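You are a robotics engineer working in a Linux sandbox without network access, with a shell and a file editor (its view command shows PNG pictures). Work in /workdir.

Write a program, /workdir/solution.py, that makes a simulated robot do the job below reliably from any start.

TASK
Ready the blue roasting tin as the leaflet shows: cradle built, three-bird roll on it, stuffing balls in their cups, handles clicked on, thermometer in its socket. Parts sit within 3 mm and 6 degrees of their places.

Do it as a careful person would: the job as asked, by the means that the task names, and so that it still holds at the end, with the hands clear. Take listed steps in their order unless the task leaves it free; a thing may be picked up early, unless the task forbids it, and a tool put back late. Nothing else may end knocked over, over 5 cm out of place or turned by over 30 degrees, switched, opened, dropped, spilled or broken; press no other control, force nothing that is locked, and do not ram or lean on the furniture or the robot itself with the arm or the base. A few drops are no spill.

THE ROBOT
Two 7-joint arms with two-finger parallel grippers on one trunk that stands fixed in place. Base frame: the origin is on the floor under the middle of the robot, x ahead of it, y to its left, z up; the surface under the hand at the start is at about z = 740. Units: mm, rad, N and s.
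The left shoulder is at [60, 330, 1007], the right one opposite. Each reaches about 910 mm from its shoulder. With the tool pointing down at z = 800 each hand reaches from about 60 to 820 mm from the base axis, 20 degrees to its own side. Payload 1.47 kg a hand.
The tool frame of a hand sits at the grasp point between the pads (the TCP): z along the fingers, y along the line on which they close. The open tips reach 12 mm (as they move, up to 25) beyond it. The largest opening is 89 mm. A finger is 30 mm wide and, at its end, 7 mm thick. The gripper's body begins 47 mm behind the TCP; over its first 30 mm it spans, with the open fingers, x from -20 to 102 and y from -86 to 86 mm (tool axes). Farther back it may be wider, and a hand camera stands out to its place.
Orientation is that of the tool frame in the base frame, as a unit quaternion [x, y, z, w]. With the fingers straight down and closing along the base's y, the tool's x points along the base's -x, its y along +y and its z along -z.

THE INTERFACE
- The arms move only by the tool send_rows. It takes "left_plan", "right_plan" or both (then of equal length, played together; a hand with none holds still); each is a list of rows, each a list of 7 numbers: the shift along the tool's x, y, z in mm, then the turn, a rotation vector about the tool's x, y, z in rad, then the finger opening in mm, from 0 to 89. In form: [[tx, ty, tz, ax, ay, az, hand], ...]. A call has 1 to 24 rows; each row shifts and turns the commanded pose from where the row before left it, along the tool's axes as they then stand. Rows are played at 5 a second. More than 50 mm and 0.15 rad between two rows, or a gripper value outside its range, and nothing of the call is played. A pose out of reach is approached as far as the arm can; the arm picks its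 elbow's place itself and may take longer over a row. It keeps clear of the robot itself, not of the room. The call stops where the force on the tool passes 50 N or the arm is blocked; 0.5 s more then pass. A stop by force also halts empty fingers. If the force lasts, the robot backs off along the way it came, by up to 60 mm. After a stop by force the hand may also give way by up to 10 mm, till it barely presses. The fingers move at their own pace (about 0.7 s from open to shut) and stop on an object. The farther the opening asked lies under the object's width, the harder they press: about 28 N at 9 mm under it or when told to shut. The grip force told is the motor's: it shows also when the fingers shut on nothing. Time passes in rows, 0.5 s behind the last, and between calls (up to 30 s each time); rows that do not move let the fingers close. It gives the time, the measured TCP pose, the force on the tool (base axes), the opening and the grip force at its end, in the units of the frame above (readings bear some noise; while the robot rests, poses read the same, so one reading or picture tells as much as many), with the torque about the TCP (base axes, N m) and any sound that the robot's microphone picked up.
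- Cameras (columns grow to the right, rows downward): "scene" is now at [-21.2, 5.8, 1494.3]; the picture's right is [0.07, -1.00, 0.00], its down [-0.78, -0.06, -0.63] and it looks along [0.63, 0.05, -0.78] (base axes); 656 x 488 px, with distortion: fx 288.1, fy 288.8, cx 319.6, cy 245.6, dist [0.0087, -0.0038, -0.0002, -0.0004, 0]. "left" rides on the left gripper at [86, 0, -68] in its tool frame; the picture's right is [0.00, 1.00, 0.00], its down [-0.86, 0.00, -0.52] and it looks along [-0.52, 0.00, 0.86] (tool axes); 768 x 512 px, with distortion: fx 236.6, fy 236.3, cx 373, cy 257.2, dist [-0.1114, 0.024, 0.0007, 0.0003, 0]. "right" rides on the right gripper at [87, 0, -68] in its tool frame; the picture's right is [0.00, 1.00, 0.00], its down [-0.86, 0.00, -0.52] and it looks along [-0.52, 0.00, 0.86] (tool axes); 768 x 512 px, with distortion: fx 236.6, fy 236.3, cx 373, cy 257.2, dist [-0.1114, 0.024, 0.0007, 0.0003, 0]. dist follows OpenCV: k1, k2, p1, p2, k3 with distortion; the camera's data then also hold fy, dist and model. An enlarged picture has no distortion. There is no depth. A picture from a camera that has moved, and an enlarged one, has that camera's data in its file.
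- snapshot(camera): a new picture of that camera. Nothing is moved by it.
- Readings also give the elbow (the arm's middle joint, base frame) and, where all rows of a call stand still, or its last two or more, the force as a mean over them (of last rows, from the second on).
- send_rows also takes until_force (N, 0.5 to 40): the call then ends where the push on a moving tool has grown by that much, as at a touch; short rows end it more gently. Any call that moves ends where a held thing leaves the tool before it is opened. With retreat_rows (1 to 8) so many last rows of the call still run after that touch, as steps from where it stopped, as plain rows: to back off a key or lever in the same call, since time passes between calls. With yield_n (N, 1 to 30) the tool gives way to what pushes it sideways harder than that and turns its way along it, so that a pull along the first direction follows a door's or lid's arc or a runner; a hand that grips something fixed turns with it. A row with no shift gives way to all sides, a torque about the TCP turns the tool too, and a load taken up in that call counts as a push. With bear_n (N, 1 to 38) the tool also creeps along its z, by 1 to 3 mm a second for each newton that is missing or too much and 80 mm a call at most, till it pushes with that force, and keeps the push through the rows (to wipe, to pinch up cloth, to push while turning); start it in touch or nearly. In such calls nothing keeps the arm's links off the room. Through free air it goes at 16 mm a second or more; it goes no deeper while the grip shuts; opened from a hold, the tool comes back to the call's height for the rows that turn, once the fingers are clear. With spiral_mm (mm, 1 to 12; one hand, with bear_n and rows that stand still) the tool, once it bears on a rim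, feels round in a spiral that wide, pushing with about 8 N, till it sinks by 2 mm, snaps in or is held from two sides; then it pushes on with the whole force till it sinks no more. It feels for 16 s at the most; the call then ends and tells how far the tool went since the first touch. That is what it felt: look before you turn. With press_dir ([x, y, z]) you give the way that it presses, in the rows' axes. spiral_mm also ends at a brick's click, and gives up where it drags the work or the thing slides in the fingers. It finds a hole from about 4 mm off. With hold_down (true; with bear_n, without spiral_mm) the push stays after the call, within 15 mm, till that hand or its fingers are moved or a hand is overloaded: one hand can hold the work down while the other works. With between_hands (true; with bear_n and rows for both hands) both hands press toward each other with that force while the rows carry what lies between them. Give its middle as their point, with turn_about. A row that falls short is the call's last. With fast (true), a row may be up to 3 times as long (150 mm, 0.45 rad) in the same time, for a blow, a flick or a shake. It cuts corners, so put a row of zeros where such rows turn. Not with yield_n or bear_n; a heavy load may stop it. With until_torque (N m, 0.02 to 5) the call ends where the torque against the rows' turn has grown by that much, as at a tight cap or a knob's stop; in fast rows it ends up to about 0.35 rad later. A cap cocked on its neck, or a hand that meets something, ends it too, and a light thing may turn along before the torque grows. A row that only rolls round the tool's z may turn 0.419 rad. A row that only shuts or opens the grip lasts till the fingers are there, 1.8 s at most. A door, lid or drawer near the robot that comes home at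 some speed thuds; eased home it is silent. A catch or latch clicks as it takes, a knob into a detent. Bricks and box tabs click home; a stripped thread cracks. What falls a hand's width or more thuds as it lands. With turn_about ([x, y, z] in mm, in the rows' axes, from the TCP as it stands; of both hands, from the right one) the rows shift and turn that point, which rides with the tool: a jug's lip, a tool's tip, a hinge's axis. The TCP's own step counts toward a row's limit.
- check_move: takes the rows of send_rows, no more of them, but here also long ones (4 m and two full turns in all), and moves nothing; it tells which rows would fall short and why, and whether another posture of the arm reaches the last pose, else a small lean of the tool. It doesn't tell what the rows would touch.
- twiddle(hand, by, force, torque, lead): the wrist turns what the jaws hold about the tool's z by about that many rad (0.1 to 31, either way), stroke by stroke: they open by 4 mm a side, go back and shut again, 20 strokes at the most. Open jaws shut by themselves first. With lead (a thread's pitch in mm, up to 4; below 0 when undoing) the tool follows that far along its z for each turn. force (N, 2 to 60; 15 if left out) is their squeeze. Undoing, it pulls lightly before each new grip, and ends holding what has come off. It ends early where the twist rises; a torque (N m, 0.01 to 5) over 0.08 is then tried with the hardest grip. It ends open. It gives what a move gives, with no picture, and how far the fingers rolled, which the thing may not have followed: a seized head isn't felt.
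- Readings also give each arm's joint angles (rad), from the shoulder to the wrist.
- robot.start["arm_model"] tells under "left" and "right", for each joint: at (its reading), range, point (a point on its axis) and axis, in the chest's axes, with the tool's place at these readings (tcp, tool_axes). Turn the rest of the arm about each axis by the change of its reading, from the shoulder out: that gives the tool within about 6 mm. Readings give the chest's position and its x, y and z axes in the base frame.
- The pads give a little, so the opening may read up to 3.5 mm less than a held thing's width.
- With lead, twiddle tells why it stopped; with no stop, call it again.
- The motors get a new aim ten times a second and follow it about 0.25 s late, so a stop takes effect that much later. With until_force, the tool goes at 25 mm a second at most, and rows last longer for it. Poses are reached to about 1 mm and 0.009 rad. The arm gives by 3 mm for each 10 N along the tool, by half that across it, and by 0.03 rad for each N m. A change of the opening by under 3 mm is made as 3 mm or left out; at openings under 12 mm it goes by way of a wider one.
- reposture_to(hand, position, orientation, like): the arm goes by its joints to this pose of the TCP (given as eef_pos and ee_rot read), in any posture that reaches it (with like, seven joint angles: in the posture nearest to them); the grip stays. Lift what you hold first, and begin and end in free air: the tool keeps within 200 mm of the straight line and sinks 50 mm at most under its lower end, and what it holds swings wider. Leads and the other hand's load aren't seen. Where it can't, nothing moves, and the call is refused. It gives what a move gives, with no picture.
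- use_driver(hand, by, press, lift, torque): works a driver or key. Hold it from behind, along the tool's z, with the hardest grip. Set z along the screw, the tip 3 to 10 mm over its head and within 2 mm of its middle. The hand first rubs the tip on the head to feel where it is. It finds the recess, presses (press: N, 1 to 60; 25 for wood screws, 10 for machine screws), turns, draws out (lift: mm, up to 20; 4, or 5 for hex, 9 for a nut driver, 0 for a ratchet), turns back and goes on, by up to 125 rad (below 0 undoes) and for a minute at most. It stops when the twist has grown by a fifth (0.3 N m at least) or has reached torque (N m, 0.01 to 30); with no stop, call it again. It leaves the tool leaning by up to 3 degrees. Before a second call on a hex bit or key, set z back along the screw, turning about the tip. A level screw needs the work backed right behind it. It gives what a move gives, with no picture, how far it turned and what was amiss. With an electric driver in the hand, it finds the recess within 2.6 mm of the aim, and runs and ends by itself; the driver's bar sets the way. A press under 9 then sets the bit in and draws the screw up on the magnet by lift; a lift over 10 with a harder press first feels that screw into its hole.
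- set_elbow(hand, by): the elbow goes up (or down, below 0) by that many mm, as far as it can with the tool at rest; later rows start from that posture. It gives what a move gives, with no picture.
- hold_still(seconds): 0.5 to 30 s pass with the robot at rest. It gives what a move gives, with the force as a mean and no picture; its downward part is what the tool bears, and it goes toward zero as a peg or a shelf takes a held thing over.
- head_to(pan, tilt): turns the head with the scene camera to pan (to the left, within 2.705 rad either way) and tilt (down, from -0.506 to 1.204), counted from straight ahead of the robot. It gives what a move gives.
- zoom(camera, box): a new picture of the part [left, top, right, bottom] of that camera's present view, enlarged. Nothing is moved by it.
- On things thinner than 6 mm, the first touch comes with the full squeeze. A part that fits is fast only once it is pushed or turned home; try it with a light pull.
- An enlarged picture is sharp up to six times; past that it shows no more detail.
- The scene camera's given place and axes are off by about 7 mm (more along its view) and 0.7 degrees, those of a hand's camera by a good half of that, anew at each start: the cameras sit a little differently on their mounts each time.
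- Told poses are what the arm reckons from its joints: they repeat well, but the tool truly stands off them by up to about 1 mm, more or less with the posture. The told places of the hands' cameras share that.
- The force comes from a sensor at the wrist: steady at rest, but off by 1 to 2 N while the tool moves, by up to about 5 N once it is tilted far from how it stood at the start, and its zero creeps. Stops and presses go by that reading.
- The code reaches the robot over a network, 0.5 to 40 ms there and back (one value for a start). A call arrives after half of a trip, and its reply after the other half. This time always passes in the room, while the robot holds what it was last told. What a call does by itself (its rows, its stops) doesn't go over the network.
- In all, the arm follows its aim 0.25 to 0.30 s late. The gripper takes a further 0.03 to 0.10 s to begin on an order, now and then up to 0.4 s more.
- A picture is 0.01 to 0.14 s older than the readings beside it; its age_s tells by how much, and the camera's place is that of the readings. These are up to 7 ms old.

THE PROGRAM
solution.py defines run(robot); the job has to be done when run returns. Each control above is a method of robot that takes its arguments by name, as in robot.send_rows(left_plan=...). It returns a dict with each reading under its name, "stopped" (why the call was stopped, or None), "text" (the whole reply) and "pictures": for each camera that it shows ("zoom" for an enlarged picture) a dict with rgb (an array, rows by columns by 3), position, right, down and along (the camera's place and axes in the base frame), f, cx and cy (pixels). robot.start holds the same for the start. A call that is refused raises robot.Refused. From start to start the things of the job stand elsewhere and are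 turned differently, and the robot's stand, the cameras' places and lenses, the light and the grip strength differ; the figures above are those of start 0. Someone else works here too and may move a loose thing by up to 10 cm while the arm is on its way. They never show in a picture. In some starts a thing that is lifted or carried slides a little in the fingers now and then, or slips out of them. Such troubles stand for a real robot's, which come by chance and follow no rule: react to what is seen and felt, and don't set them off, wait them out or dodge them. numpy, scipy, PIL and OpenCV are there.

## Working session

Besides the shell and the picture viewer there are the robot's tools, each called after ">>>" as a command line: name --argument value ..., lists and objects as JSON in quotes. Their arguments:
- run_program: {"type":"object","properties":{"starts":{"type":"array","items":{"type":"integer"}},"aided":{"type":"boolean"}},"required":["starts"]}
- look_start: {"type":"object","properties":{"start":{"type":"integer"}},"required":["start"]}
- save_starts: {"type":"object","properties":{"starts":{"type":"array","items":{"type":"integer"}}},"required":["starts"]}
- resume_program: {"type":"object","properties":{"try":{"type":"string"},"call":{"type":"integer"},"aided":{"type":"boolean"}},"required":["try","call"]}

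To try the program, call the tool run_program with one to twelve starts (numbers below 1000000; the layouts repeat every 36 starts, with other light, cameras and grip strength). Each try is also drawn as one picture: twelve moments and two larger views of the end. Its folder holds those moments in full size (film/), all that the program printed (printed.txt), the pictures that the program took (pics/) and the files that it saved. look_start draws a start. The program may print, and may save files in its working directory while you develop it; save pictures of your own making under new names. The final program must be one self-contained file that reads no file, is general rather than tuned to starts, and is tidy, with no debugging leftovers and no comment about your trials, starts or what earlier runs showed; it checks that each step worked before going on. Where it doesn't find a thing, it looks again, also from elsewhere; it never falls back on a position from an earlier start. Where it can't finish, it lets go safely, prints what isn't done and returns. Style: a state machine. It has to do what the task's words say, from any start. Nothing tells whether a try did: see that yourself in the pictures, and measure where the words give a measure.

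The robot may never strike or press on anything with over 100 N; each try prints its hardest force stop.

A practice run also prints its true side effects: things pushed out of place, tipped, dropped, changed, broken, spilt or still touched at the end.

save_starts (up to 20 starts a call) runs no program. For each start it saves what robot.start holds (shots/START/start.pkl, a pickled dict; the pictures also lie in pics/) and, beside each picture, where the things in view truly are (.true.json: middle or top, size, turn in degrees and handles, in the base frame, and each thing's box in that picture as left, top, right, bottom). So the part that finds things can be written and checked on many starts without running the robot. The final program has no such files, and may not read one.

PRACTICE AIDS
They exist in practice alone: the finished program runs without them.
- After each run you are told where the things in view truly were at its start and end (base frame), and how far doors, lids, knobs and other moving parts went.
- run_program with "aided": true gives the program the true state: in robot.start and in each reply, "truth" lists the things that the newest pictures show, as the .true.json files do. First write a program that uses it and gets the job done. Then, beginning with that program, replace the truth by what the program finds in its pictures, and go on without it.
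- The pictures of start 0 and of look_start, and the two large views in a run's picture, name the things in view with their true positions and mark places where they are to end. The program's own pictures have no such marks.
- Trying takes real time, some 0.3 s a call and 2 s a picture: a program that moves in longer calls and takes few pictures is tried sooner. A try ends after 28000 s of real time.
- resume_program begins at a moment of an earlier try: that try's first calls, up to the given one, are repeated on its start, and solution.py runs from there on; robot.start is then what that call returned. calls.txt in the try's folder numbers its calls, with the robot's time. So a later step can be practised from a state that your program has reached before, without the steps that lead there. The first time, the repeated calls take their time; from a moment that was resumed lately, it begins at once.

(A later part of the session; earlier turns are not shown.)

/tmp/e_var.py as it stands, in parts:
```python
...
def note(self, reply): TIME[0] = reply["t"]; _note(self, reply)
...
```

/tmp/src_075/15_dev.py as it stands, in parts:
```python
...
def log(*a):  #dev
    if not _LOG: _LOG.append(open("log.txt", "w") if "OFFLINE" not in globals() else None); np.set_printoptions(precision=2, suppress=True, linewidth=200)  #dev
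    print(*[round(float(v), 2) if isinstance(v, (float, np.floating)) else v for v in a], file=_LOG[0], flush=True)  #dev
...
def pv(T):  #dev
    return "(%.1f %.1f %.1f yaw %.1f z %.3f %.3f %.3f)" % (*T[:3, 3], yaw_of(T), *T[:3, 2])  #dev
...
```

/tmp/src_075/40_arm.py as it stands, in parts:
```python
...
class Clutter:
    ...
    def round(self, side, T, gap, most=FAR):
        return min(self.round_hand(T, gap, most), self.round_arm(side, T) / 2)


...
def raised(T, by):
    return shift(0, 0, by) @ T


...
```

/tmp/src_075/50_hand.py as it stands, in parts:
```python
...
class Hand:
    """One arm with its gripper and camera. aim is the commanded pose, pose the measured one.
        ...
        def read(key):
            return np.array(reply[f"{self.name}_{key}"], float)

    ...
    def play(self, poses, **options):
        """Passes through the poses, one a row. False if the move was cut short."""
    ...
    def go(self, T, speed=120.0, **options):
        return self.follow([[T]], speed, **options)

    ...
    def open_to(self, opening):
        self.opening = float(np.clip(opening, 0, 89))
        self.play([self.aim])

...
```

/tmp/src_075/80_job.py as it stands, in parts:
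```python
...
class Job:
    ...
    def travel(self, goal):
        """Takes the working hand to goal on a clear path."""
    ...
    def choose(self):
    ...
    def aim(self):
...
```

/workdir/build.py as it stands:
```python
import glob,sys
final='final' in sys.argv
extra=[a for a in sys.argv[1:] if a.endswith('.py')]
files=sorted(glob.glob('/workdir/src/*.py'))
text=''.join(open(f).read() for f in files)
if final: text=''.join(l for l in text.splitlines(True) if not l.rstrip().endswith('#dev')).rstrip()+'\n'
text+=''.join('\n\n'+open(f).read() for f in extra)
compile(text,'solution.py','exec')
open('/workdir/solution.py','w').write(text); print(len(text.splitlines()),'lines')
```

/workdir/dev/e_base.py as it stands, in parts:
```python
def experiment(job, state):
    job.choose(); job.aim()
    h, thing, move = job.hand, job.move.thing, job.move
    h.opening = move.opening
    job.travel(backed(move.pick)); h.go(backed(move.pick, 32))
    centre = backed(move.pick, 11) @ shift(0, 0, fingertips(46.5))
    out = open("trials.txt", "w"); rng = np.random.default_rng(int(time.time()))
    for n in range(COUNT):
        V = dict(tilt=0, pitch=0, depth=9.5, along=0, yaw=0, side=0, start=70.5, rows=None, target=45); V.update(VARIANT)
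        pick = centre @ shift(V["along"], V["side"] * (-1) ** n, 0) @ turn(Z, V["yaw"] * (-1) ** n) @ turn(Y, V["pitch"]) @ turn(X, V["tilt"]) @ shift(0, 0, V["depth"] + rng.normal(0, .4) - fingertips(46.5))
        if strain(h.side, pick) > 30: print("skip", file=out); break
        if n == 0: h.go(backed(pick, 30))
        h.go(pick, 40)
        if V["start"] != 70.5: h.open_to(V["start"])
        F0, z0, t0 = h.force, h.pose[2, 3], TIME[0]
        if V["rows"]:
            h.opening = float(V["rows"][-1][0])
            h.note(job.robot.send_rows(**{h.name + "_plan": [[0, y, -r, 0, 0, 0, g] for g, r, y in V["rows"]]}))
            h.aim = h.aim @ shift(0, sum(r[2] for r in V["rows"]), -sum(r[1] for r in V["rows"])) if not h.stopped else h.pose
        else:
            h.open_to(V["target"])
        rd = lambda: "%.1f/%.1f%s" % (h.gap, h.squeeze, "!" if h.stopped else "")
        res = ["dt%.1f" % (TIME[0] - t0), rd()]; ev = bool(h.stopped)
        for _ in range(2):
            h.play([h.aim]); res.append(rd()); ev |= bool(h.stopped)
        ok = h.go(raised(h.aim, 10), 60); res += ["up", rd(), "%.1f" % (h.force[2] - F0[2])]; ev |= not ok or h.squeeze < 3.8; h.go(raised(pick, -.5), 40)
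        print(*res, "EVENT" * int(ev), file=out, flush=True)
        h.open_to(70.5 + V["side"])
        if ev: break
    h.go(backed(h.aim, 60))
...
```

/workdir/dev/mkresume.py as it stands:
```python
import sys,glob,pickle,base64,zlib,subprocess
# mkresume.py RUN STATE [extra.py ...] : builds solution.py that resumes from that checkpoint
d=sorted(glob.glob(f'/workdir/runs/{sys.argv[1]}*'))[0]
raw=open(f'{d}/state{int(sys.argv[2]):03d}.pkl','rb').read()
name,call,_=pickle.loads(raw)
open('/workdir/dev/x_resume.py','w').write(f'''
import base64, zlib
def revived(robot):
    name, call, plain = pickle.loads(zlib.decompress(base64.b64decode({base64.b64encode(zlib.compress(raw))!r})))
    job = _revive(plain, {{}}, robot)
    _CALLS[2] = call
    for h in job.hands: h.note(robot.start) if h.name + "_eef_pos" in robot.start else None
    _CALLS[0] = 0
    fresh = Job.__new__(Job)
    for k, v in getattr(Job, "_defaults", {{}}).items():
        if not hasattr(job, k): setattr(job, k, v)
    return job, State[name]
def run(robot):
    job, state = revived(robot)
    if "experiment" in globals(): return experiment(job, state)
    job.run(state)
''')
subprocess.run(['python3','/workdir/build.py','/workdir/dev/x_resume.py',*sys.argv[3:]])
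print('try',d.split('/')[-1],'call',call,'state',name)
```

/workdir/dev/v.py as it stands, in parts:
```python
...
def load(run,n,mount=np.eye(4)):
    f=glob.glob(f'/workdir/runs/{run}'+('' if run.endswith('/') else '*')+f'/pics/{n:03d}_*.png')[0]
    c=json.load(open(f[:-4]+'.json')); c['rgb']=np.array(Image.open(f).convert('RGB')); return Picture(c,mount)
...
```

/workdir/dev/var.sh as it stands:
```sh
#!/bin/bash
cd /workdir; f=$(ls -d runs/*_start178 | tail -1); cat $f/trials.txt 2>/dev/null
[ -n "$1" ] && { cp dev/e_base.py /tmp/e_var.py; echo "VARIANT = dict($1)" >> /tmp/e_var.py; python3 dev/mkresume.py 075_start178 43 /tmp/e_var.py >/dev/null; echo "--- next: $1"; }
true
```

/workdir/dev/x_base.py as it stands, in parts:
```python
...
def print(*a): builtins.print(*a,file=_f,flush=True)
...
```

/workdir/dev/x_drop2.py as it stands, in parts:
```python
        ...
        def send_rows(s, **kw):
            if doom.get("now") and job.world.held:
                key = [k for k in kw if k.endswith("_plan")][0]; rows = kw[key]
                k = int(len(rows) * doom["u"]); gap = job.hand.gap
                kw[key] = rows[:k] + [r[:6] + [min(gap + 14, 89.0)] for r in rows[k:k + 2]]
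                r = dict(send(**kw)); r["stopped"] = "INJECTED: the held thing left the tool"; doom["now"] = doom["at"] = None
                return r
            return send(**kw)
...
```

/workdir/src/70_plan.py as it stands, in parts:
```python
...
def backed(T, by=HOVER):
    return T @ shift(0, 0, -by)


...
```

```bash
cd /workdir && cat > dev/rollev.py <<'EOF'
import glob,re,sys,numpy as np
rows=[]
for f in sorted(sum((glob.glob(f'/workdir/runs/{a}_*/log.txt') for a in sys.argv[1:]),[])):
    L=open(f).read().split('\n'); kind=None; st=None; S={}; ev=0; first=None; t0=None; mv=None; nine=[]
    for l in L:
        m=re.match(r'move (\w+) (\w+) \((\S+) (\S+) (\S+) yaw (\S+) z (\S+) (\S+) (\S+)\)',l)
        if m: kind=m.group(2); cur=m
        if l.startswith('== '): st=l[3:]
        m=re.match(r' +([lr]) t (\S+) .*gap (\S+) (\S+) q \[.*?\](.*)',l)
        if not m: continue
        side,t,g,F=m.group(1),float(m.group(2)),float(m.group(3)),float(m.group(4))
        if st=='CARRY' and F>1: S.setdefault((kind,side),[]).append((g,F))
        if kind=='roll' and st in('GRASP',):
            if 'left the tool' in m.group(5): ev+=1
            if g<56 and first is None: first=(side,g,F,round(t-t0,1)); mv=cur
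            t0=t
    if first and ('rod','l') in S:
        n=int(f.split('/')[3].split('start')[1]); R=np.mean([r[1] for s in 'lr' for r in S.get(('rod',s),[])]); ro=np.median(S.get(('roll',first[0]),[(0,0)]),0)
        rows.append((R,'%s L%02d rod %.1f %s(%.0f,%.0f) y%4.0f l%2.0f %.1f/%.1f %.1fs c%.1f/%.1f %s'%(f.split('/')[3].replace('_start','s'),n%36,R,first[0],float(mv.group(3)),float(mv.group(4)),float(mv.group(6)),np.degrees(np.arccos(min(1,-float(mv.group(9))))),*first[1:],*ro,'EV'*ev)))
for _,r in sorted(rows): print(r)
EOF
python3 dev/rollev.py 040 042 053 060 064 073 075
```

```text
075s151 L07 rod 21.6 l(676,-88) y -90 l15 48.1/6.7 0.9s c47.6/5.2 
064s69 L33 rod 21.7 r(630,-190) y  90 l 0 47.6/6.3 1.2s c47.2/4.4 
075s150 L06 rod 22.7 r(701,-188) y  88 l 0 47.2/5.3 1.2s c47.2/4.8 
040s7 L07 rod 22.8 l(676,-89) y -90 l15 47.2/7.3 1.5s c46.8/6.3 
040s9 L09 rod 23.7 r(679,-240) y  89 l 0 47.3/5.4 1.2s c47.3/4.9 
042s15 L15 rod 23.8 r(630,-189) y  90 l 0 47.7/6.3 1.2s c47.2/4.9 
053s22 L22 rod 23.8 r(634,-190) y  90 l 0 47.2/6.1 1.1s c47.2/5.3 
075s149 L05 rod 23.8 r(632,-239) y  90 l 0 47.2/5.5 1.2s c47.2/4.5 
073s107 L35 rod 24.7 l(691,-87) y -87 l20 48.0/7.4 1.0s c46.3/6.0 
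073s127 L19 rod 24.7 l(725,-136) y -98 l28 46.8/6.9 1.6s c46.3/5.7 
060s31 L31 rod 24.7 l(676,-90) y -90 l15 48.0/6.3 1.2s c47.2/5.2 
042s4 L04 rod 24.8 r(633,-245) y  90 l 0 47.2/6.0 1.2s c46.8/4.6 
060s33 L33 rod 24.9 r(630,-190) y  90 l 0 46.8/5.6 1.7s c46.8/5.1 
053s18 L18 rod 25.7 l(630,-90) y -90 l 5 47.9/7.4 1.1s c47.3/5.8 
040s5 L05 rod 25.7 r(635,-244) y  90 l 0 47.2/7.1 1.2s c46.8/5.5 
040s1 L01 rod 25.7 l(625,-142) y -90 l15 47.6/7.0 1.2s c47.3/5.8 
075s144 L00 rod 25.8 r(734,-249) y  90 l 0 46.8/6.2 1.7s c46.4/5.3 
053s20 L20 rod 25.8 r(631,-249) y  87 l 0 47.1/5.8 1.0s c46.7/4.9 
053s26 L26 rod 25.8 l(677,-140) y -93 l18 47.5/6.6 0.9s c47.3/5.1 
040s11 L11 rod 26.6 r(730,-191) y  89 l 0 47.1/5.5 1.2s c47.1/5.4 
075s155 L11 rod 26.7 r(731,-191) y  90 l 0 46.8/6.5 1.5s c46.8/6.2 
040s16 L16 rod 26.9 l(676,-138) y -93 l18 47.1/7.1 1.6s c46.8/6.2 
064s70 L34 rod 27.0 r(680,-189) y  90 l 0 47.2/6.0 0.9s c46.8/5.0 
073s110 L02 rod 27.5 r(629,-240) y  90 l 0 46.1/4.1 1.7s c43.2/5.2 EV
073s108 L00 rod 27.6 r(735,-254) y  90 l 0 46.4/5.8 1.8s c46.4/5.6 
064s49 L13 rod 27.6 r(628,-240) y  90 l 0 46.9/5.9 1.5s c46.5/5.8 
053s19 L19 rod 27.6 l(724,-135) y -97 l28 47.5/6.7 1.6s c46.8/4.9 
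075s147 L03 rod 27.6 l(626,-138) y -90 l15 47.6/6.7 0.9s c46.8/5.9 
073s131 L23 rod 27.6 r(630,-187) y  90 l 0 47.2/6.5 0.9s c46.4/5.2 
064s64 L28 rod 27.6 r(630,-240) y  90 l 0 47.3/6.2 0.9s c46.4/5.4 
064s59 L23 rod 27.6 r(630,-190) y  90 l 0 47.3/6.2 1.1s c46.7/5.3 
042s3 L03 rod 27.6 l(625,-140) y -90 l10 47.6/6.6 0.9s c47.3/5.5 
073s112 L04 rod 27.6 r(633,-239) y  90 l 0 47.1/5.9 0.9s c46.7/5.3 
040s12 L12 rod 27.6 r(629,-238) y  90 l 0 47.2/5.7 1.0s c46.8/5.5 
040s0 L00 rod 27.6 r(734,-253) y  90 l 0 47.2/5.1 1.1s c46.8/5.0 
060s27 L27 rod 27.6 l(627,-136) y -90 l10 47.7/6.8 1.2s c47.2/5.2 
042s8 L08 rod 27.6 r(680,-240) y  90 l 0 47.1/5.5 1.2s c46.7/4.7 
075s153 L09 rod 27.6 r(680,-241) y  90 l 0 47.3/6.5 1.2s c46.7/5.0 
042s14 L14 rod 27.6 r(680,-240) y  90 l 0 45.9/2.8 2.2s c0.0/0.0 EVEVEVEVEV
073s142 L34 rod 27.7 r(680,-188) y  90 l 0 40.7/14.7 1.3s c42.5/3.8 EVEV
060s32 L32 rod 27.7 r(629,-189) y  90 l 0 47.2/6.3 1.1s c46.9/4.6 
073s114 L06 rod 27.7 r(699,-187) y  88 l 0 47.2/5.9 0.9s c46.8/5.5 
053s23 L23 rod 27.7 r(630,-189) y  90 l 0 47.3/6.3 1.0s c46.4/5.6 
040s17 L17 rod 27.7 l(626,-140) y -90 l10 47.5/6.8 1.2s c47.3/5.2 
042s13 L13 rod 27.7 r(632,-242) y  90 l 0 46.8/6.6 1.6s c46.3/5.6 
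073s136 L28 rod 27.7 r(634,-243) y  90 l 0 47.2/5.8 0.9s c46.8/5.4 
064s37 L01 rod 27.7 l(625,-135) y -91 l10 46.8/8.1 1.9s c46.4/5.9 
075s178 L34 rod 27.7 r(680,-191) y  90 l 0 47.9/2.5 2.0s c0.0/0.0 EVEVEVEVEVEVEVEVEVEV
042s6 L06 rod 27.7 r(700,-186) y  89 l 0 47.2/6.2 1.2s c46.8/5.2 
060s35 L35 rod 27.7 l(689,-79) y -87 l15 46.8/8.6 2.1s c46.2/4.9 EVEV
075s145 L01 rod 27.7 l(626,-140) y -90 l15 46.8/7.1 1.7s c46.8/6.2 
060s30 L30 rod 27.7 r(750,-236) y  91 l10 47.2/6.3 1.0s c46.8/5.1 
064s40 L04 rod 27.7 r(629,-240) y  90 l 0 46.0/7.7 1.5s c46.4/5.8 
060s28 L28 rod 27.7 r(632,-243) y  90 l 0 47.2/5.7 1.0s c46.8/5.0 
053s24 L24 rod 27.7 l(676,-138) y -93 l18 46.9/8.5 1.7s c46.9/5.8 
064s56 L20 rod 27.7 r(635,-254) y  86 l 0 46.9/6.3 1.7s c46.5/5.7 
064s36 L00 rod 27.7 r(735,-254) y  90 l 0 47.1/5.7 1.1s c46.7/5.5 
060s34 L34 rod 27.8 r(679,-189) y  90 l 0 47.4/6.0 1.1s c46.6/5.1 
073s141 L33 rod 27.8 r(629,-188) y  90 l 0 46.4/6.4 1.7s c46.4/5.7 
075s163 L19 rod 27.8 l(725,-135) y -98 l28 47.7/7.9 1.2s c46.2/5.5 
075s167 L23 rod 27.8 r(629,-191) y  90 l 0 46.2/6.3 1.5s c46.2/5.7 
073s121 L13 rod 27.8 r(631,-239) y  90 l 0 47.2/6.2 1.1s c46.9/4.9 
053s25 L25 rod 27.8 r(729,-243) y  90 l 0 47.2/5.9 0.9s c46.7/5.5 
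064s71 L35 rod 27.8 l(690,-85) y -87 l20 46.4/7.4 1.5s c44.3/4.0 EVEVEVEVEVEVEV
040s2 L02 rod 27.8 r(633,-241) y  90 l 0 46.8/6.0 1.7s c46.3/5.6 
042s10 L10 rod 27.8 r(631,-187) y  90 l 5 47.2/6.1 0.9s c47.2/5.8 
060s29 L29 rod 27.8 r(678,-237) y  90 l 0 47.3/6.2 0.9s c46.8/4.9 
073s119 L11 rod 27.8 r(725,-160) y  94 l 0 47.2/5.6 0.9s c47.0/5.4 
075s146 L02 rod 27.9 r(629,-239) y  90 l 0 46.7/7.2 1.2s c46.4/5.6 
```

```bash
cd /workdir && cat > dev/e_film.py <<'EOF'
def experiment(job, state):
    job.choose(); job.aim()
    h, thing, move = job.hand, job.move.thing, job.move
    h.opening = move.opening
    job.travel(backed(move.pick)); h.go(backed(move.pick, 32)); h.go(move.pick, 40)
    out = open("trials.txt", "w"); frames = []
    def shot():
        r = job.robot.zoom(camera=h.name, box=[253, 190, 493, 350]); frames.append(r["pictures"]["zoom"]["rgb"]); print(r["text"][:150].replace("\n", " | "), r.get("t"), file=out)
    shot()
    h.opening = 48.0
    h.note(job.robot.send_rows(**{h.name + "_plan": [[0, 0, -.3, 0, 0, 0, 48]]})); print(h.gap, h.squeeze, h.stopped, file=out)
    for _ in range(15): shot()
    h.play([h.aim]); print(h.gap, h.squeeze, h.stopped, file=out)
    h.open_to(70.5); np.save("frames.npy", np.array([cv2.resize(f, (480, 320), interpolation=cv2.INTER_AREA) for f in frames])); out.close()
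EOF
python3 dev/mkresume.py 075_start178 43 dev/e_film.py
```

```text
2585 lines
try 075_start178 call 317 state CHOOSE
```

>>> resume_program --try "075_start178" --call 317

```text
start 178: the program ran to its end; ended at 564 s after 30 calls; force stops 0; side effects: roast roll broken; picture: runs/089_start178/film.png
truly, at the start (base frame, mm): blue roasting tin middle [516.0, 86.0, 758.0], turned 4.0 degrees; cradle frame middle [474.0, 315.0, 791.0], turned -97.0 degrees; cradle frame middle [468.0, 268.0, 791.0], turned -97.0 degrees; cradle rod middle [652.0, 427.0, 759.0], turned -93.0 degrees; cradle rod middle [684.0, 426.0, 759.0], turned -93.0 degrees; cradle rod middle [716.0, 424.0, 759.0], turned -93.0 degrees; cradle rod middle [747.0, 423.0, 759.0], turned -93.0 degrees; cradle rod middle [779.0, 421.0, 759.0], turned -93.0 degrees; three-bird roll middle [679.0, -190.0, 772.0], turned -90.0 degrees; stuffing ball middle [407.0, -133.0, 755.0], turned 46.0 degrees; stuffing ball middle [419.0, -244.0, 755.0], turned -66.0 degrees; stuffing ball middle [715.0, 186.0, 755.0], turned -132.0 degrees; stuffing ball middle [597.0, -235.0, 759.0], turned 19.0 degrees; stuffing ball middle [850.0, -158.0, 755.0], turned 98.0 degrees; stuffing ball middle [713.0, 60.0, 755.0], turned -75.0 degrees; stuffing ball middle [827.0, -230.0, 755.0], turned -82.0 degrees
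truly, at the end (base frame, mm): blue roasting tin middle [516.0, 86.0, 758.0], turned 4.0 degrees; cradle frame middle [422.0, 80.0, 787.0], turned -176.0 degrees; cradle frame middle [611.0, 93.0, 787.0], turned -176.0 degrees; cradle rod middle [515.0, 107.0, 780.0], turned -177.0 degrees; cradle rod middle [519.0, 45.0, 786.0], turned -176.0 degrees; cradle rod middle [517.0, 86.0, 770.0], turned -176.0 degrees; cradle rod middle [518.0, 65.0, 780.0], turned -176.0 degrees; cradle rod middle [513.0, 128.0, 786.0], turned -176.0 degrees; three-bird roll middle [679.0, -190.0, 772.0], turned -90.0 degrees; stuffing ball middle [407.0, -133.0, 755.0], turned 46.0 degrees; stuffing ball middle [419.0, -244.0, 755.0], turned -66.0 degrees; stuffing ball middle [715.0, 186.0, 755.0], turned -132.0 degrees; stuffing ball middle [597.0, -235.0, 759.0], turned 19.0 degrees; stuffing ball middle [850.0, -158.0, 755.0], turned 98.0 degrees; stuffing ball middle [713.0, 60.0, 755.0], turned -75.0 degrees; stuffing ball middle [827.0, -230.0, 755.0], turned -82.0 degrees
```

```bash
cd /workdir && cut -c1-200 runs/089*/trials.txt | sed -n '1,4p;18,20p'; tail -20 runs/089*/calls.txt | cut -c1-100; python3 -c "
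import numpy as np,cv2,glob
F=np.load(glob.glob('runs/089*/frames.npy')[0]); F=[cv2.resize(f,(390,260),interpolation=cv2.INTER_AREA) for f in F]
cv2.imwrite('m1.png',np.vstack([np.hstack(F[i:i+4]) for i in range(0,16,4)])[...,::-1])"
```

```text
3.06 times; it has an f, cx and cy of its own None
49.0 4.3 stopped in row 1 (right hand): the held thing left the tool; the commanded pose is now the measured one
3.06 times; it has an f, cx and cy of its own None
3.06 times; it has an f, cx and cy of its own None
48.2 2.5 None
328 558.6 s send_rows
329 558.7 s zoom
330 560.5 s send_rows
331 560.5 s zoom
332 560.6 s zoom
333 560.6 s zoom
334 560.7 s zoom
335 560.8 s zoom
336 560.8 s zoom
337 560.9 s zoom
338 560.9 s zoom
339 561.0 s zoom
340 561.0 s zoom
341 561.1 s zoom
342 561.1 s zoom
343 561.2 s zoom
344 561.3 s zoom
345 561.3 s zoom
346 562.1 s send_rows
347 563.5 s send_rows
```

View /workdir/m1.png

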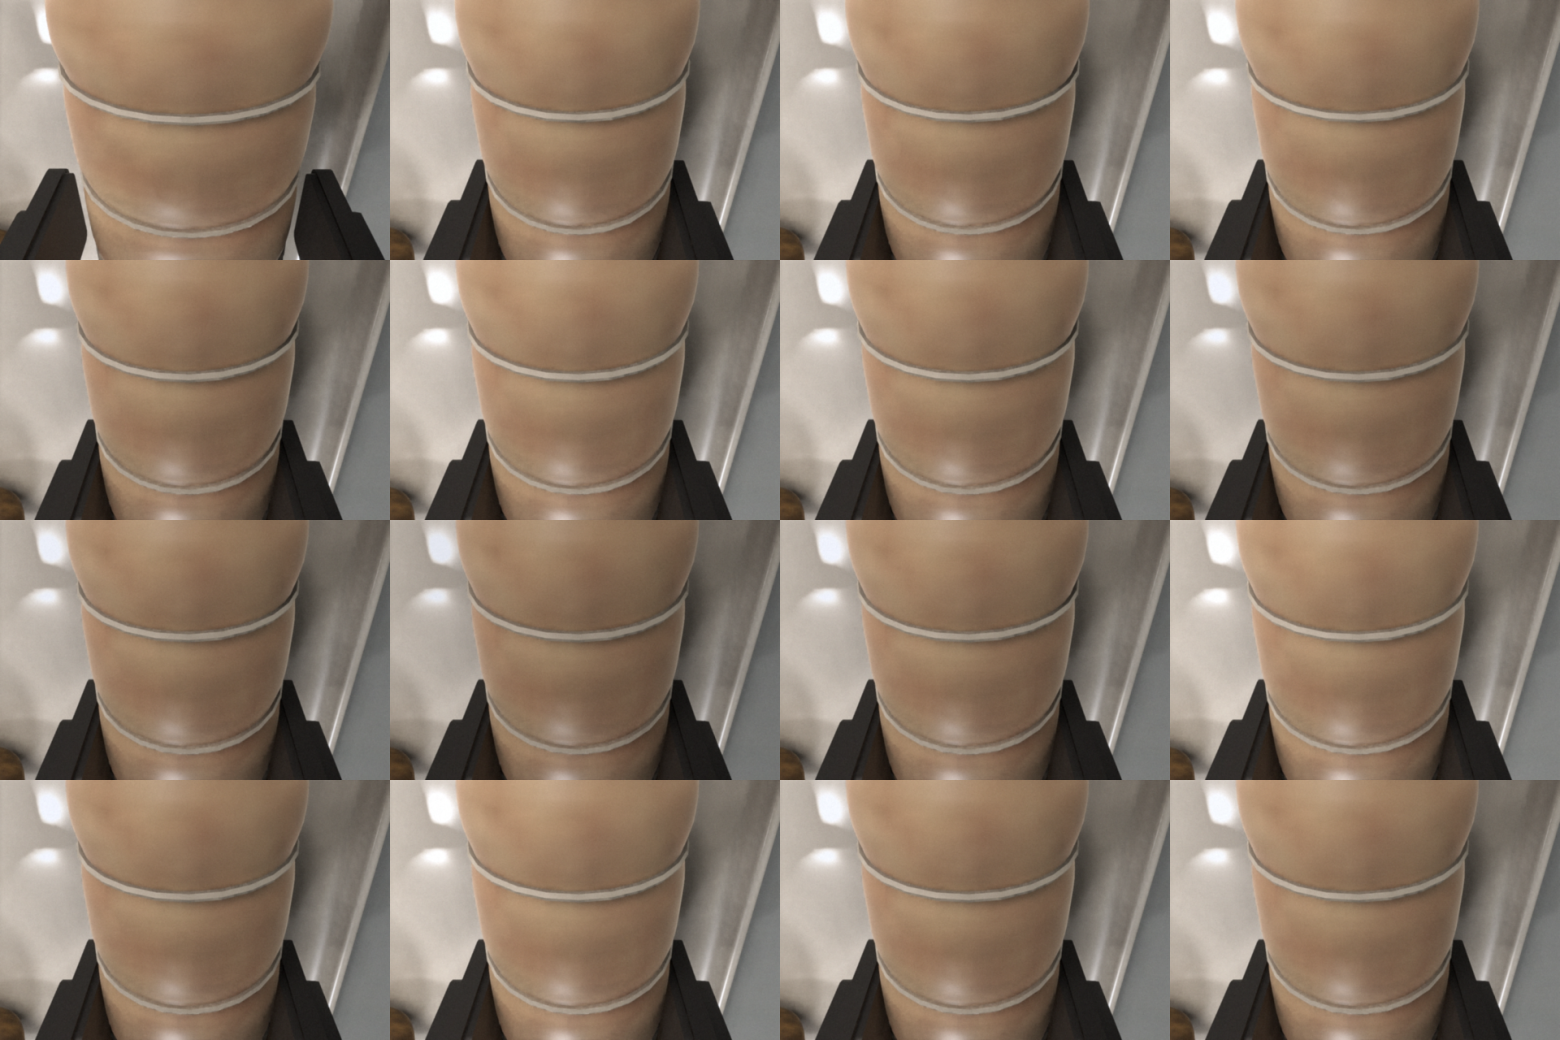

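```bash
cd /workdir && cat > dev/e_short.py <<'EOF'
def experiment(job, state):
    job.choose(); job.aim()
    h, thing, move = job.hand, job.move.thing, job.move
    h.opening = START
    job.travel(backed(move.pick)); h.go(backed(move.pick, 32))
    out = open("trials.txt", "w")
    for n in range(COUNT):
        h.go(move.pick, 40); t0 = TIME[0]
        h.opening = TARGET; h.play([backed(h.aim, 1.5)])
        print("dt%.1f %.1f/%.1f%s" % (TIME[0] - t0, h.gap, h.squeeze, "!" if h.stopped else ""), end=" | ", file=out, flush=True)
        h.open_to(START)
    h.go(backed(h.aim, 60))
TIME = [0]; _note = Hand.note
def note(self, reply): TIME[0] = reply["t"]; _note(self, reply)
Hand.note = note
COUNT, START, TARGET = 6, 89.0, 45.0
EOF
python3 dev/mkresume.py 075_start178 43 dev/e_short.py
```

```text
2587 lines
try 075_start178 call 317 state CHOOSE
```

>>> resume_program --try "075_start178" --call 317

```text
start 178: the program ran to its end; ended at 581 s after 29 calls; force stops 0; side effects: roast roll broken; picture: runs/090_start178/film.png
truly, at the start (base frame, mm): blue roasting tin middle [516.0, 86.0, 758.0], turned 4.0 degrees; cradle frame middle [474.0, 315.0, 791.0], turned -97.0 degrees; cradle frame middle [468.0, 268.0, 791.0], turned -97.0 degrees; cradle rod middle [652.0, 427.0, 759.0], turned -93.0 degrees; cradle rod middle [684.0, 426.0, 759.0], turned -93.0 degrees; cradle rod middle [716.0, 424.0, 759.0], turned -93.0 degrees; cradle rod middle [747.0, 423.0, 759.0], turned -93.0 degrees; cradle rod middle [779.0, 421.0, 759.0], turned -93.0 degrees; three-bird roll middle [679.0, -190.0, 772.0], turned -90.0 degrees; stuffing ball middle [407.0, -133.0, 755.0], turned 46.0 degrees; stuffing ball middle [419.0, -244.0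, 755.0], turned -66.0 degrees; stuffing ball middle [715.0, 186.0, 755.0], turned -132.0 degrees; stuffing ball middle [597.0, -235.0, 759.0], turned 19.0 degrees; stuffing ball middle [850.0, -158.0, 755.0], turned 98.0 degrees; stuffing ball middle [713.0, 60.0, 755.0], turned -75.0 degrees; stuffing ball middle [827.0, -230.0, 755.0], turned -82.0 degrees
truly, at the end (base frame, mm): blue roasting tin middle [516.0, 86.0, 758.0], turned 4.0 degrees; cradle frame middle [422.0, 80.0, 787.0], turned -176.0 degrees; cradle frame middle [611.0, 93.0, 787.0], turned -176.0 degrees; cradle rod middle [515.0, 107.0, 780.0], turned -177.0 degrees; cradle rod middle [519.0, 45.0, 786.0], turned -176.0 degrees; cradle rod middle [517.0, 86.0, 770.0], turned -176.0 degrees; cradle rod middle [518.0, 65.0, 780.0], turned -176.0 degrees; cradle rod middle [513.0, 128.0, 786.0], turned -176.0 degrees; three-bird roll middle [680.0, -190.0, 772.0], turned -90.0 degrees; stuffing ball middle [407.0, -133.0, 755.0], turned 46.0 degrees; stuffing ball middle [419.0, -244.0, 755.0], turned -66.0 degrees; stuffing ball middle [715.0, 186.0, 755.0], turned -132.0 degrees; stuffing ball middle [597.0, -235.0, 759.0], turned 19.0 degrees; stuffing ball middle [850.0, -158.0, 755.0], turned 98.0 degrees; stuffing ball middle [713.0, 60.0, 755.0], turned -75.0 degrees; stuffing ball middle [827.0, -230.0, 755.0], turned -82.0 degrees
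```

```bash
/workdir/dev/var.sh
```

```text
dt1.4 44.6/17.1 | dt1.4 46.1/3.5 | dt1.3 45.7/2.6 | dt1.4 43.2/4.8 | dt1.4 43.9/4.1 | dt1.3 43.2/5.0 | 
```

```bash
cd /workdir && cat > dev/e_tw.py <<'EOF'
def experiment(job, state):
    job.choose(); job.aim()
    h, thing, move = job.hand, job.move.thing, job.move
    h.opening = move.opening
    job.travel(backed(move.pick)); h.go(backed(move.pick, 32))
    out = open("trials.txt", "w")
    for kw in (dict(by=0.1, force=5), dict(by=-0.1, force=5), dict(by=0.1, force=5), dict(by=-0.1, force=5, lead=-0.05)):
        h.go(move.pick, 40); t0 = TIME[0]
        try: r = job.robot.twiddle(hand=h.name, **kw)
        except job.robot.Refused as e: print("refused", e, file=out); continue
        h.note(r); h.aim = h.pose; h.opening = min(h.gap, 89)
        print(kw, "dt%.1f %.1f/%.1f" % (TIME[0] - t0, h.gap, h.squeeze), pv(h.pose), h.force, [l for l in r["text"].split("\n") if not l.startswith(("left_", "right_", "t:", "chest", "head pan"))], file=out, flush=True)
        if h.gap > 55: h.open_to(70.5)
    h.opening = 45.0
    if h.gap < 55:
        for _ in range(3): h.play([h.aim]); print("%.1f/%.1f" % (h.gap, h.squeeze), h.stopped, file=out, flush=True)
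    h.go(move.pick, 40); h.open_to(70.5); h.go(backed(h.aim, 60))
TIME = [0]; _note = Hand.note
def note(self, reply): TIME[0] = reply["t"]; _note(self, reply)
Hand.note = note
EOF
python3 dev/mkresume.py 075_start178 43 dev/e_tw.py
```

```text
2591 lines
try 075_start178 call 317 state CHOOSE
```

>>> resume_program --try "075_start178" --call 317

```text
start 178: the program ran to its end; ended at 590 s after 24 calls; force stops 0; side effects: roast roll broken; picture: runs/091_start178/film.png
truly, at the start (base frame, mm): blue roasting tin middle [516.0, 86.0, 758.0], turned 4.0 degrees; cradle frame middle [474.0, 315.0, 791.0], turned -97.0 degrees; cradle frame middle [468.0, 268.0, 791.0], turned -97.0 degrees; cradle rod middle [652.0, 427.0, 759.0], turned -93.0 degrees; cradle rod middle [684.0, 426.0, 759.0], turned -93.0 degrees; cradle rod middle [716.0, 424.0, 759.0], turned -93.0 degrees; cradle rod middle [747.0, 423.0, 759.0], turned -93.0 degrees; cradle rod middle [779.0, 421.0, 759.0], turned -93.0 degrees; three-bird roll middle [679.0, -190.0, 772.0], turned -90.0 degrees; stuffing ball middle [407.0, -133.0, 755.0], turned 46.0 degrees; stuffing ball middle [419.0, -244.0, 755.0], turned -66.0 degrees; stuffing ball middle [715.0, 186.0, 755.0], turned -132.0 degrees; stuffing ball middle [597.0, -235.0, 759.0], turned 19.0 degrees; stuffing ball middle [850.0, -158.0, 755.0], turned 98.0 degrees; stuffing ball middle [713.0, 60.0, 755.0], turned -75.0 degrees; stuffing ball middle [827.0, -230.0, 755.0], turned -82.0 degrees
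truly, at the end (base frame, mm): blue roasting tin middle [516.0, 86.0, 758.0], turned 4.0 degrees; cradle frame middle [422.0, 80.0, 787.0], turned -176.0 degrees; cradle frame middle [611.0, 93.0, 787.0], turned -176.0 degrees; cradle rod middle [515.0, 107.0, 780.0], turned -177.0 degrees; cradle rod middle [519.0, 45.0, 786.0], turned -176.0 degrees; cradle rod middle [517.0, 86.0, 770.0], turned -176.0 degrees; cradle rod middle [518.0, 65.0, 780.0], turned -176.0 degrees; cradle rod middle [513.0, 128.0, 786.0], turned -176.0 degrees; three-bird roll middle [679.0, -191.0, 772.0], turned -85.0 degrees; stuffing ball middle [407.0, -133.0, 755.0], turned 46.0 degrees; stuffing ball middle [419.0, -244.0, 755.0], turned -66.0 degrees; stuffing ball middle [715.0, 186.0, 755.0], turned -132.0 degrees; stuffing ball middle [597.0, -235.0, 759.0], turned 19.0 degrees; stuffing ball middle [850.0, -158.0, 755.0], turned 98.0 degrees; stuffing ball middle [713.0, 60.0, 755.0], turned -75.0 degrees; stuffing ball middle [827.0, -230.0, 755.0], turned -82.0 degrees
```

```bash
/workdir/dev/var.sh
```

```text
{'by': 0.1, 'force': 5} dt5.4 37.4/0.1 (679.2 -188.8 787.3 yaw 84.4 z 0.001 -0.004 -1.000) [-0.2  0.2  0. ] ['fingers rolled: 0.105', 'strokes: 1']
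{'by': -0.1, 'force': 5} dt5.0 32.4/0.0 (679.4 -189.0 784.9 yaw 95.7 z 0.003 -0.006 -1.000) [0.1 0.1 0.1] ['fingers rolled: -0.105', 'strokes: 1']
{'by': 0.1, 'force': 5} dt4.7 32.4/0.0 (679.3 -188.7 784.6 yaw 84.4 z -0.006 -0.003 -1.000) [-0.2  0.1  0.1] ['fingers rolled: 0.105', 'strokes: 1']
{'by': -0.1, 'force': 5, 'lead': -0.05} dt4.8 32.4/0.0 (678.9 -188.7 785.1 yaw 95.5 z 0.002 -0.010 -1.000) [-0.1  0.3  0.2] ['fingers rolled: -0.105', 'strokes: 1']
45.4/0.2 None
45.4/0.1 None
45.4/0.0 None
```

```bash
cd /workdir && cat > dev/e_st.py <<'EOF'
def experiment(job, state):
    job.choose(); job.aim()
    h, thing, move = job.hand, job.move.thing, job.move
    h.opening = move.opening
    job.travel(backed(move.pick)); h.go(backed(move.pick, 32))
    out = open("trials.txt", "w")
    rd = lambda: "%.1f/%.1f%s" % (h.gap, h.squeeze, "!" if h.stopped else "")
    for seq in SEQS:
        h.go(move.pick, 40)
        for target in seq:
            t0 = TIME[0]; h.open_to(target); res = ["%.1f:" % target, "dt%.1f" % (TIME[0] - t0), rd()]
            for _ in range(3): h.play([h.aim]); res.append(rd())
            print(*res, file=out, flush=True)
        h.open_to(70.5); print(file=out)
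    h.go(backed(h.aim, 60))
TIME = [0]; _note = Hand.note
def note(self, reply): TIME[0] = reply["t"]; _note(self, reply)
Hand.note = note
SEQS = [(60, 57, 54, 51), (59, 56, 53, 50), (58, 55, 52)]
EOF
python3 dev/mkresume.py 075_start178 43 dev/e_st.py
```

```text
2590 lines
try 075_start178 call 317 state CHOOSE
```

>>> resume_program --try "075_start178" --call 317

```text
start 178: the program ran to its end; ended at 605 s after 61 calls; force stops 0; side effects: none; picture: runs/092_start178/film.png
truly, at the start (base frame, mm): blue roasting tin middle [516.0, 86.0, 758.0], turned 4.0 degrees; cradle frame middle [474.0, 315.0, 791.0], turned -97.0 degrees; cradle frame middle [468.0, 268.0, 791.0], turned -97.0 degrees; cradle rod middle [652.0, 427.0, 759.0], turned -93.0 degrees; cradle rod middle [684.0, 426.0, 759.0], turned -93.0 degrees; cradle rod middle [716.0, 424.0, 759.0], turned -93.0 degrees; cradle rod middle [747.0, 423.0, 759.0], turned -93.0 degrees; cradle rod middle [779.0, 421.0, 759.0], turned -93.0 degrees; three-bird roll middle [679.0, -190.0, 772.0], turned -90.0 degrees; stuffing ball middle [407.0, -133.0, 755.0], turned 46.0 degrees; stuffing ball middle [419.0, -244.0, 755.0], turned -66.0 degrees; stuffing ball middle [715.0, 186.0, 755.0], turned -132.0 degrees; stuffing ball middle [597.0, -235.0, 759.0], turned 19.0 degrees; stuffing ball middle [850.0, -158.0, 755.0], turned 98.0 degrees; stuffing ball middle [713.0, 60.0, 755.0], turned -75.0 degrees; stuffing ball middle [827.0, -230.0, 755.0], turned -82.0 degrees
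truly, at the end (base frame, mm): blue roasting tin middle [516.0, 86.0, 758.0], turned 4.0 degrees; cradle frame middle [422.0, 80.0, 787.0], turned -176.0 degrees; cradle frame middle [611.0, 93.0, 787.0], turned -176.0 degrees; cradle rod middle [515.0, 107.0, 780.0], turned -177.0 degrees; cradle rod middle [519.0, 45.0, 786.0], turned -176.0 degrees; cradle rod middle [517.0, 86.0, 770.0], turned -176.0 degrees; cradle rod middle [518.0, 65.0, 780.0], turned -176.0 degrees; cradle rod middle [513.0, 128.0, 786.0], turned -176.0 degrees; three-bird roll middle [680.0, -190.0, 772.0], turned -90.0 degrees; stuffing ball middle [407.0, -133.0, 755.0], turned 46.0 degrees; stuffing ball middle [419.0, -244.0, 755.0], turned -66.0 degrees; stuffing ball middle [715.0, 186.0, 755.0], turned -132.0 degrees; stuffing ball middle [597.0, -235.0, 759.0], turned 19.0 degrees; stuffing ball middle [850.0, -158.0, 755.0], turned 98.0 degrees; stuffing ball middle [713.0, 60.0, 755.0], turned -75.0 degrees; stuffing ball middle [827.0, -230.0, 755.0], turned -82.0 degrees
```

```bash
/workdir/dev/var.sh
```

```text
60.0: dt1.0 60.1/0.1 60.1/0.2 60.1/0.1 60.1/0.1
57.0: dt1.4 57.2/0.2 57.2/0.3 57.2/0.7 57.2/0.2
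54.0: dt0.8 54.0/2.5 54.0/2.0 54.0/2.4 54.0/2.2
51.0: dt1.0 50.0/3.2 50.4/3.5 50.4/3.9 50.4/3.4

59.0: dt1.4 59.0/0.0 59.0/0.1 59.0/0.0 59.0/0.0
56.0: dt1.4 56.9/1.9 56.9/1.6 56.9/1.2 56.9/1.4
53.0: dt1.0 51.8/3.6 51.5/2.7 51.5/2.6 51.5/2.9
50.0: dt1.0 50.4/4.2 50.4/4.0 50.4/4.8 50.4/5.0

58.0: dt1.0 58.3/0.0 58.3/0.1 58.3/0.2 58.3/0.0
55.0: dt1.4 54.4/1.9 54.7/2.2 54.7/2.2 54.4/2.6
52.0: dt1.6 53.3/2.9! 52.6/1.8 52.6/2.3 52.6/2.6
```

```bash
cd /workdir && cat > dev/e_st.py <<'EOF'
def experiment(job, state):
    job.choose(); job.aim()
    h, thing, move = job.hand, job.move.thing, job.move
    h.opening = move.opening
    job.travel(backed(move.pick)); h.go(backed(move.pick, 32))
    out = open("trials.txt", "w")
    rd = lambda: "%.1f/%.1f%s" % (h.gap, h.squeeze, "!" if h.stopped else "")
    for seq in SEQS:
        h.go(move.pick, 40); F0 = h.force; res = []
        for target in seq:
            t0 = TIME[0]; h.open_to(target); res += ["| %.0f:" % target, "%.1fs" % (TIME[0] - t0), rd()]
            for _ in range(WAITS): h.play([h.aim]); res.append(rd())
        h.go(raised(h.aim, 15), 60); res += ["| up", rd(), "%.1f" % (h.force - F0)[2]]; h.play([h.aim] * 10); res += [rd(), "%.1f" % (h.force - F0)[2]]
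        print(*res, file=out, flush=True); h.go(raised(move.pick, -.5), 40)
        h.open_to(70.5)
    h.go(backed(h.aim, 60))
TIME = [0]; _note = Hand.note
def note(self, reply): TIME[0] = reply["t"]; _note(self, reply)
Hand.note = note
SEQS, WAITS = [(54, 51, 48)] * 6, 1
EOF
python3 dev/mkresume.py 075_start178 43 dev/e_st.py
```

```text
2591 lines
try 075_start178 call 317 state CHOOSE
```

>>> resume_program --try "075_start178" --call 317

```text
start 178: the program ran to its end; ended at 643 s after 77 calls; force stops 0; side effects: roast roll broken; picture: runs/093_start178/film.png
truly, at the start (base frame, mm): blue roasting tin middle [516.0, 86.0, 758.0], turned 4.0 degrees; cradle frame middle [474.0, 315.0, 791.0], turned -97.0 degrees; cradle frame middle [468.0, 268.0, 791.0], turned -97.0 degrees; cradle rod middle [652.0, 427.0, 759.0], turned -93.0 degrees; cradle rod middle [684.0, 426.0, 759.0], turned -93.0 degrees; cradle rod middle [716.0, 424.0, 759.0], turned -93.0 degrees; cradle rod middle [747.0, 423.0, 759.0], turned -93.0 degrees; cradle rod middle [779.0, 421.0, 759.0], turned -93.0 degrees; three-bird roll middle [679.0, -190.0, 772.0], turned -90.0 degrees; stuffing ball middle [407.0, -133.0, 755.0], turned 46.0 degrees; stuffing ball middle [419.0, -244.0, 755.0], turned -66.0 degrees; stuffing ball middle [715.0, 186.0, 755.0], turned -132.0 degrees; stuffing ball middle [597.0, -235.0, 759.0], turned 19.0 degrees; stuffing ball middle [850.0, -158.0, 755.0], turned 98.0 degrees; stuffing ball middle [713.0, 60.0, 755.0], turned -75.0 degrees; stuffing ball middle [827.0, -230.0, 755.0], turned -82.0 degrees
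truly, at the end (base frame, mm): blue roasting tin middle [516.0, 86.0, 758.0], turned 4.0 degrees; cradle frame middle [422.0, 80.0, 787.0], turned -176.0 degrees; cradle frame middle [611.0, 93.0, 787.0], turned -176.0 degrees; cradle rod middle [515.0, 107.0, 780.0], turned -177.0 degrees; cradle rod middle [519.0, 45.0, 786.0], turned -176.0 degrees; cradle rod middle [517.0, 86.0, 770.0], turned -176.0 degrees; cradle rod middle [518.0, 65.0, 780.0], turned -176.0 degrees; cradle rod middle [513.0, 128.0, 786.0], turned -176.0 degrees; three-bird roll middle [680.0, -189.0, 772.0], turned -90.0 degrees; stuffing ball middle [407.0, -133.0, 755.0], turned 46.0 degrees; stuffing ball middle [419.0, -244.0, 755.0], turned -66.0 degrees; stuffing ball middle [715.0, 186.0, 755.0], turned -132.0 degrees; stuffing ball middle [597.0, -235.0, 759.0], turned 19.0 degrees; stuffing ball middle [850.0, -158.0, 755.0], turned 98.0 degrees; stuffing ball middle [713.0, 60.0, 755.0], turned -75.0 degrees; stuffing ball middle [827.0, -230.0, 755.0], turned -82.0 degrees
```

```bash
/workdir/dev/var.sh
```

```text
| 54: 1.0s 53.6/2.1 53.6/2.1 | 51: 1.0s 51.1/4.5 51.1/4.1 | 48: 1.9s 48.2/1.4! 48.2/1.8 | up 48.2/2.4 -5.7 47.9/1.1 -0.8
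| 54: 1.0s 54.4/1.5 54.4/1.0 | 51: 1.3s 51.5/2.4 51.5/2.5 | 48: 1.0s 47.2/4.0 46.8/4.5 | up 46.4/2.7! -4.2 50.0/9.0 0.2
| 54: 1.0s 53.6/0.1 53.6/0.0 | 51: 1.4s 51.5/1.9 51.5/1.4 | 48: 1.0s 46.8/2.9 46.4/2.7 | up 46.4/2.5! -4.5 48.2/3.8 2.3
| 54: 1.0s 54.0/0.1 54.0/0.1 | 51: 0.9s 51.5/0.5 51.5/0.6 | 48: 1.0s 46.4/2.9 46.8/3.2 | up 46.4/2.6! -4.4 48.2/5.4 1.8
| 54: 1.0s 53.6/0.0 53.6/0.9 | 51: 1.4s 51.5/1.6 51.5/1.2 | 48: 1.0s 46.4/2.9 46.4/3.0 | up 46.4/2.1 -4.2 46.4/3.1! -4.1
| 54: 1.1s 54.0/0.2 54.0/0.8 | 51: 0.8s 51.5/1.0 51.5/1.1 | 48: 1.3s 49.0/2.6! 49.0/1.9 | up 49.0/2.5 -4.5 49.0/1.8 -1.0
```

```bash
cd /workdir && python3 - <<'EOF'
p='dev/e_base.py'; s=open(p).read()
s=s.replace("ev |= not ok or h.squeeze < 3.8;","ev = h.squeeze < 3.8 or h.gap < 45.2;")
open(p,'w').write(s)
EOF
dev/var.sh "yaw=12, start=80" | tail -1
```

```text
--- next: yaw=12, start=80
```

>>> resume_program --try "075_start178" --call 317

```text
start 178: the program ran to its end; ended at 571 s after 20 calls; force stops 0; side effects: roast roll broken; picture: runs/094_start178/film.png
truly, at the start (base frame, mm): blue roasting tin middle [516.0, 86.0, 758.0], turned 4.0 degrees; cradle frame middle [474.0, 315.0, 791.0], turned -97.0 degrees; cradle frame middle [468.0, 268.0, 791.0], turned -97.0 degrees; cradle rod middle [652.0, 427.0, 759.0], turned -93.0 degrees; cradle rod middle [684.0, 426.0, 759.0], turned -93.0 degrees; cradle rod middle [716.0, 424.0, 759.0], turned -93.0 degrees; cradle rod middle [747.0, 423.0, 759.0], turned -93.0 degrees; cradle rod middle [779.0, 421.0, 759.0], turned -93.0 degrees; three-bird roll middle [679.0, -190.0, 772.0], turned -90.0 degrees; stuffing ball middle [407.0, -133.0, 755.0], turned 46.0 degrees; stuffing ball middle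 [419.0, -244.0, 755.0], turned -66.0 degrees; stuffing ball middle [715.0, 186.0, 755.0], turned -132.0 degrees; stuffing ball middle [597.0, -235.0, 759.0], turned 19.0 degrees; stuffing ball middle [850.0, -158.0, 755.0], turned 98.0 degrees; stuffing ball middle [713.0, 60.0, 755.0], turned -75.0 degrees; stuffing ball middle [827.0, -230.0, 755.0], turned -82.0 degrees
truly, at the end (base frame, mm): blue roasting tin middle [516.0, 86.0, 758.0], turned 4.0 degrees; cradle frame middle [422.0, 80.0, 787.0], turned -176.0 degrees; cradle frame middle [611.0, 93.0, 787.0], turned -176.0 degrees; cradle rod middle [515.0, 107.0, 780.0], turned -177.0 degrees; cradle rod middle [519.0, 45.0, 786.0], turned -176.0 degrees; cradle rod middle [517.0, 86.0, 770.0], turned -176.0 degrees; cradle rod middle [518.0, 65.0, 780.0], turned -176.0 degrees; cradle rod middle [513.0, 128.0, 786.0], turned -176.0 degrees; three-bird roll middle [681.0, -189.0, 772.0], turned -102.0 degrees; stuffing ball middle [407.0, -133.0, 755.0], turned 46.0 degrees; stuffing ball middle [419.0, -244.0, 755.0], turned -66.0 degrees; stuffing ball middle [715.0, 186.0, 755.0], turned -132.0 degrees; stuffing ball middle [597.0, -235.0, 759.0], turned 19.0 degrees; stuffing ball middle [850.0, -158.0, 755.0], turned 98.0 degrees; stuffing ball middle [713.0, 60.0, 755.0], turned -75.0 degrees; stuffing ball middle [827.0, -230.0, 755.0], turned -82.0 degrees
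```

```bash
/workdir/dev/var.sh "side=4, start=80"
```

```text
dt1.9 43.9/0.0 45.7/6.4! 46.8/5.9! up 45.7/2.8! -3.5 EVENT
--- next: side=4, start=80
```

>>> resume_program --try "075_start178" --call 317

```text
start 178: the program ran to its end; ended at 589 s after 36 calls; force stops 0; side effects: roast roll broken; picture: runs/095_start178/film.png
truly, at the start (base frame, mm): blue roasting tin middle [516.0, 86.0, 758.0], turned 4.0 degrees; cradle frame middle [474.0, 315.0, 791.0], turned -97.0 degrees; cradle frame middle [468.0, 268.0, 791.0], turned -97.0 degrees; cradle rod middle [652.0, 427.0, 759.0], turned -93.0 degrees; cradle rod middle [684.0, 426.0, 759.0], turned -93.0 degrees; cradle rod middle [716.0, 424.0, 759.0], turned -93.0 degrees; cradle rod middle [747.0, 423.0, 759.0], turned -93.0 degrees; cradle rod middle [779.0, 421.0, 759.0], turned -93.0 degrees; three-bird roll middle [679.0, -190.0, 772.0], turned -90.0 degrees; stuffing ball middle [407.0, -133.0, 755.0], turned 46.0 degrees; stuffing ball middle [419.0, -244.0, 755.0], turned -66.0 degrees; stuffing ball middle [715.0, 186.0, 755.0], turned -132.0 degrees; stuffing ball middle [597.0, -235.0, 759.0], turned 19.0 degrees; stuffing ball middle [850.0, -158.0, 755.0], turned 98.0 degrees; stuffing ball middle [713.0, 60.0, 755.0], turned -75.0 degrees; stuffing ball middle [827.0, -230.0, 755.0], turned -82.0 degrees
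truly, at the end (base frame, mm): blue roasting tin middle [516.0, 86.0, 758.0], turned 4.0 degrees; cradle frame middle [422.0, 80.0, 787.0], turned -176.0 degrees; cradle frame middle [611.0, 93.0, 787.0], turned -176.0 degrees; cradle rod middle [515.0, 107.0, 780.0], turned -177.0 degrees; cradle rod middle [519.0, 45.0, 786.0], turned -176.0 degrees; cradle rod middle [517.0, 86.0, 770.0], turned -176.0 degrees; cradle rod middle [518.0, 65.0, 780.0], turned -176.0 degrees; cradle rod middle [513.0, 128.0, 786.0], turned -176.0 degrees; three-bird roll middle [684.0, -190.0, 772.0], turned -90.0 degrees; stuffing ball middle [407.0, -133.0, 755.0], turned 46.0 degrees; stuffing ball middle [419.0, -244.0, 755.0], turned -66.0 degrees; stuffing ball middle [715.0, 186.0, 755.0], turned -132.0 degrees; stuffing ball middle [597.0, -235.0, 759.0], turned 19.0 degrees; stuffing ball middle [850.0, -158.0, 755.0], turned 98.0 degrees; stuffing ball middle [713.0, 60.0, 755.0], turned -75.0 degrees; stuffing ball middle [827.0, -230.0, 755.0], turned -82.0 degrees
```

```bash
/workdir/dev/var.sh "along=13.7"
```

```text
dt2.0 46.8/6.1 46.4/5.7 46.4/5.5 up 46.1/4.9 -4.5 
dt1.5 46.4/6.3 46.4/5.8 46.4/5.6 up 46.1/4.4 -4.2 
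dt2.1 44.6/9.0! 47.5/4.7! 46.8/3.6! up 45.4/2.5! -4.2 EVENT
--- next: along=13.7
```

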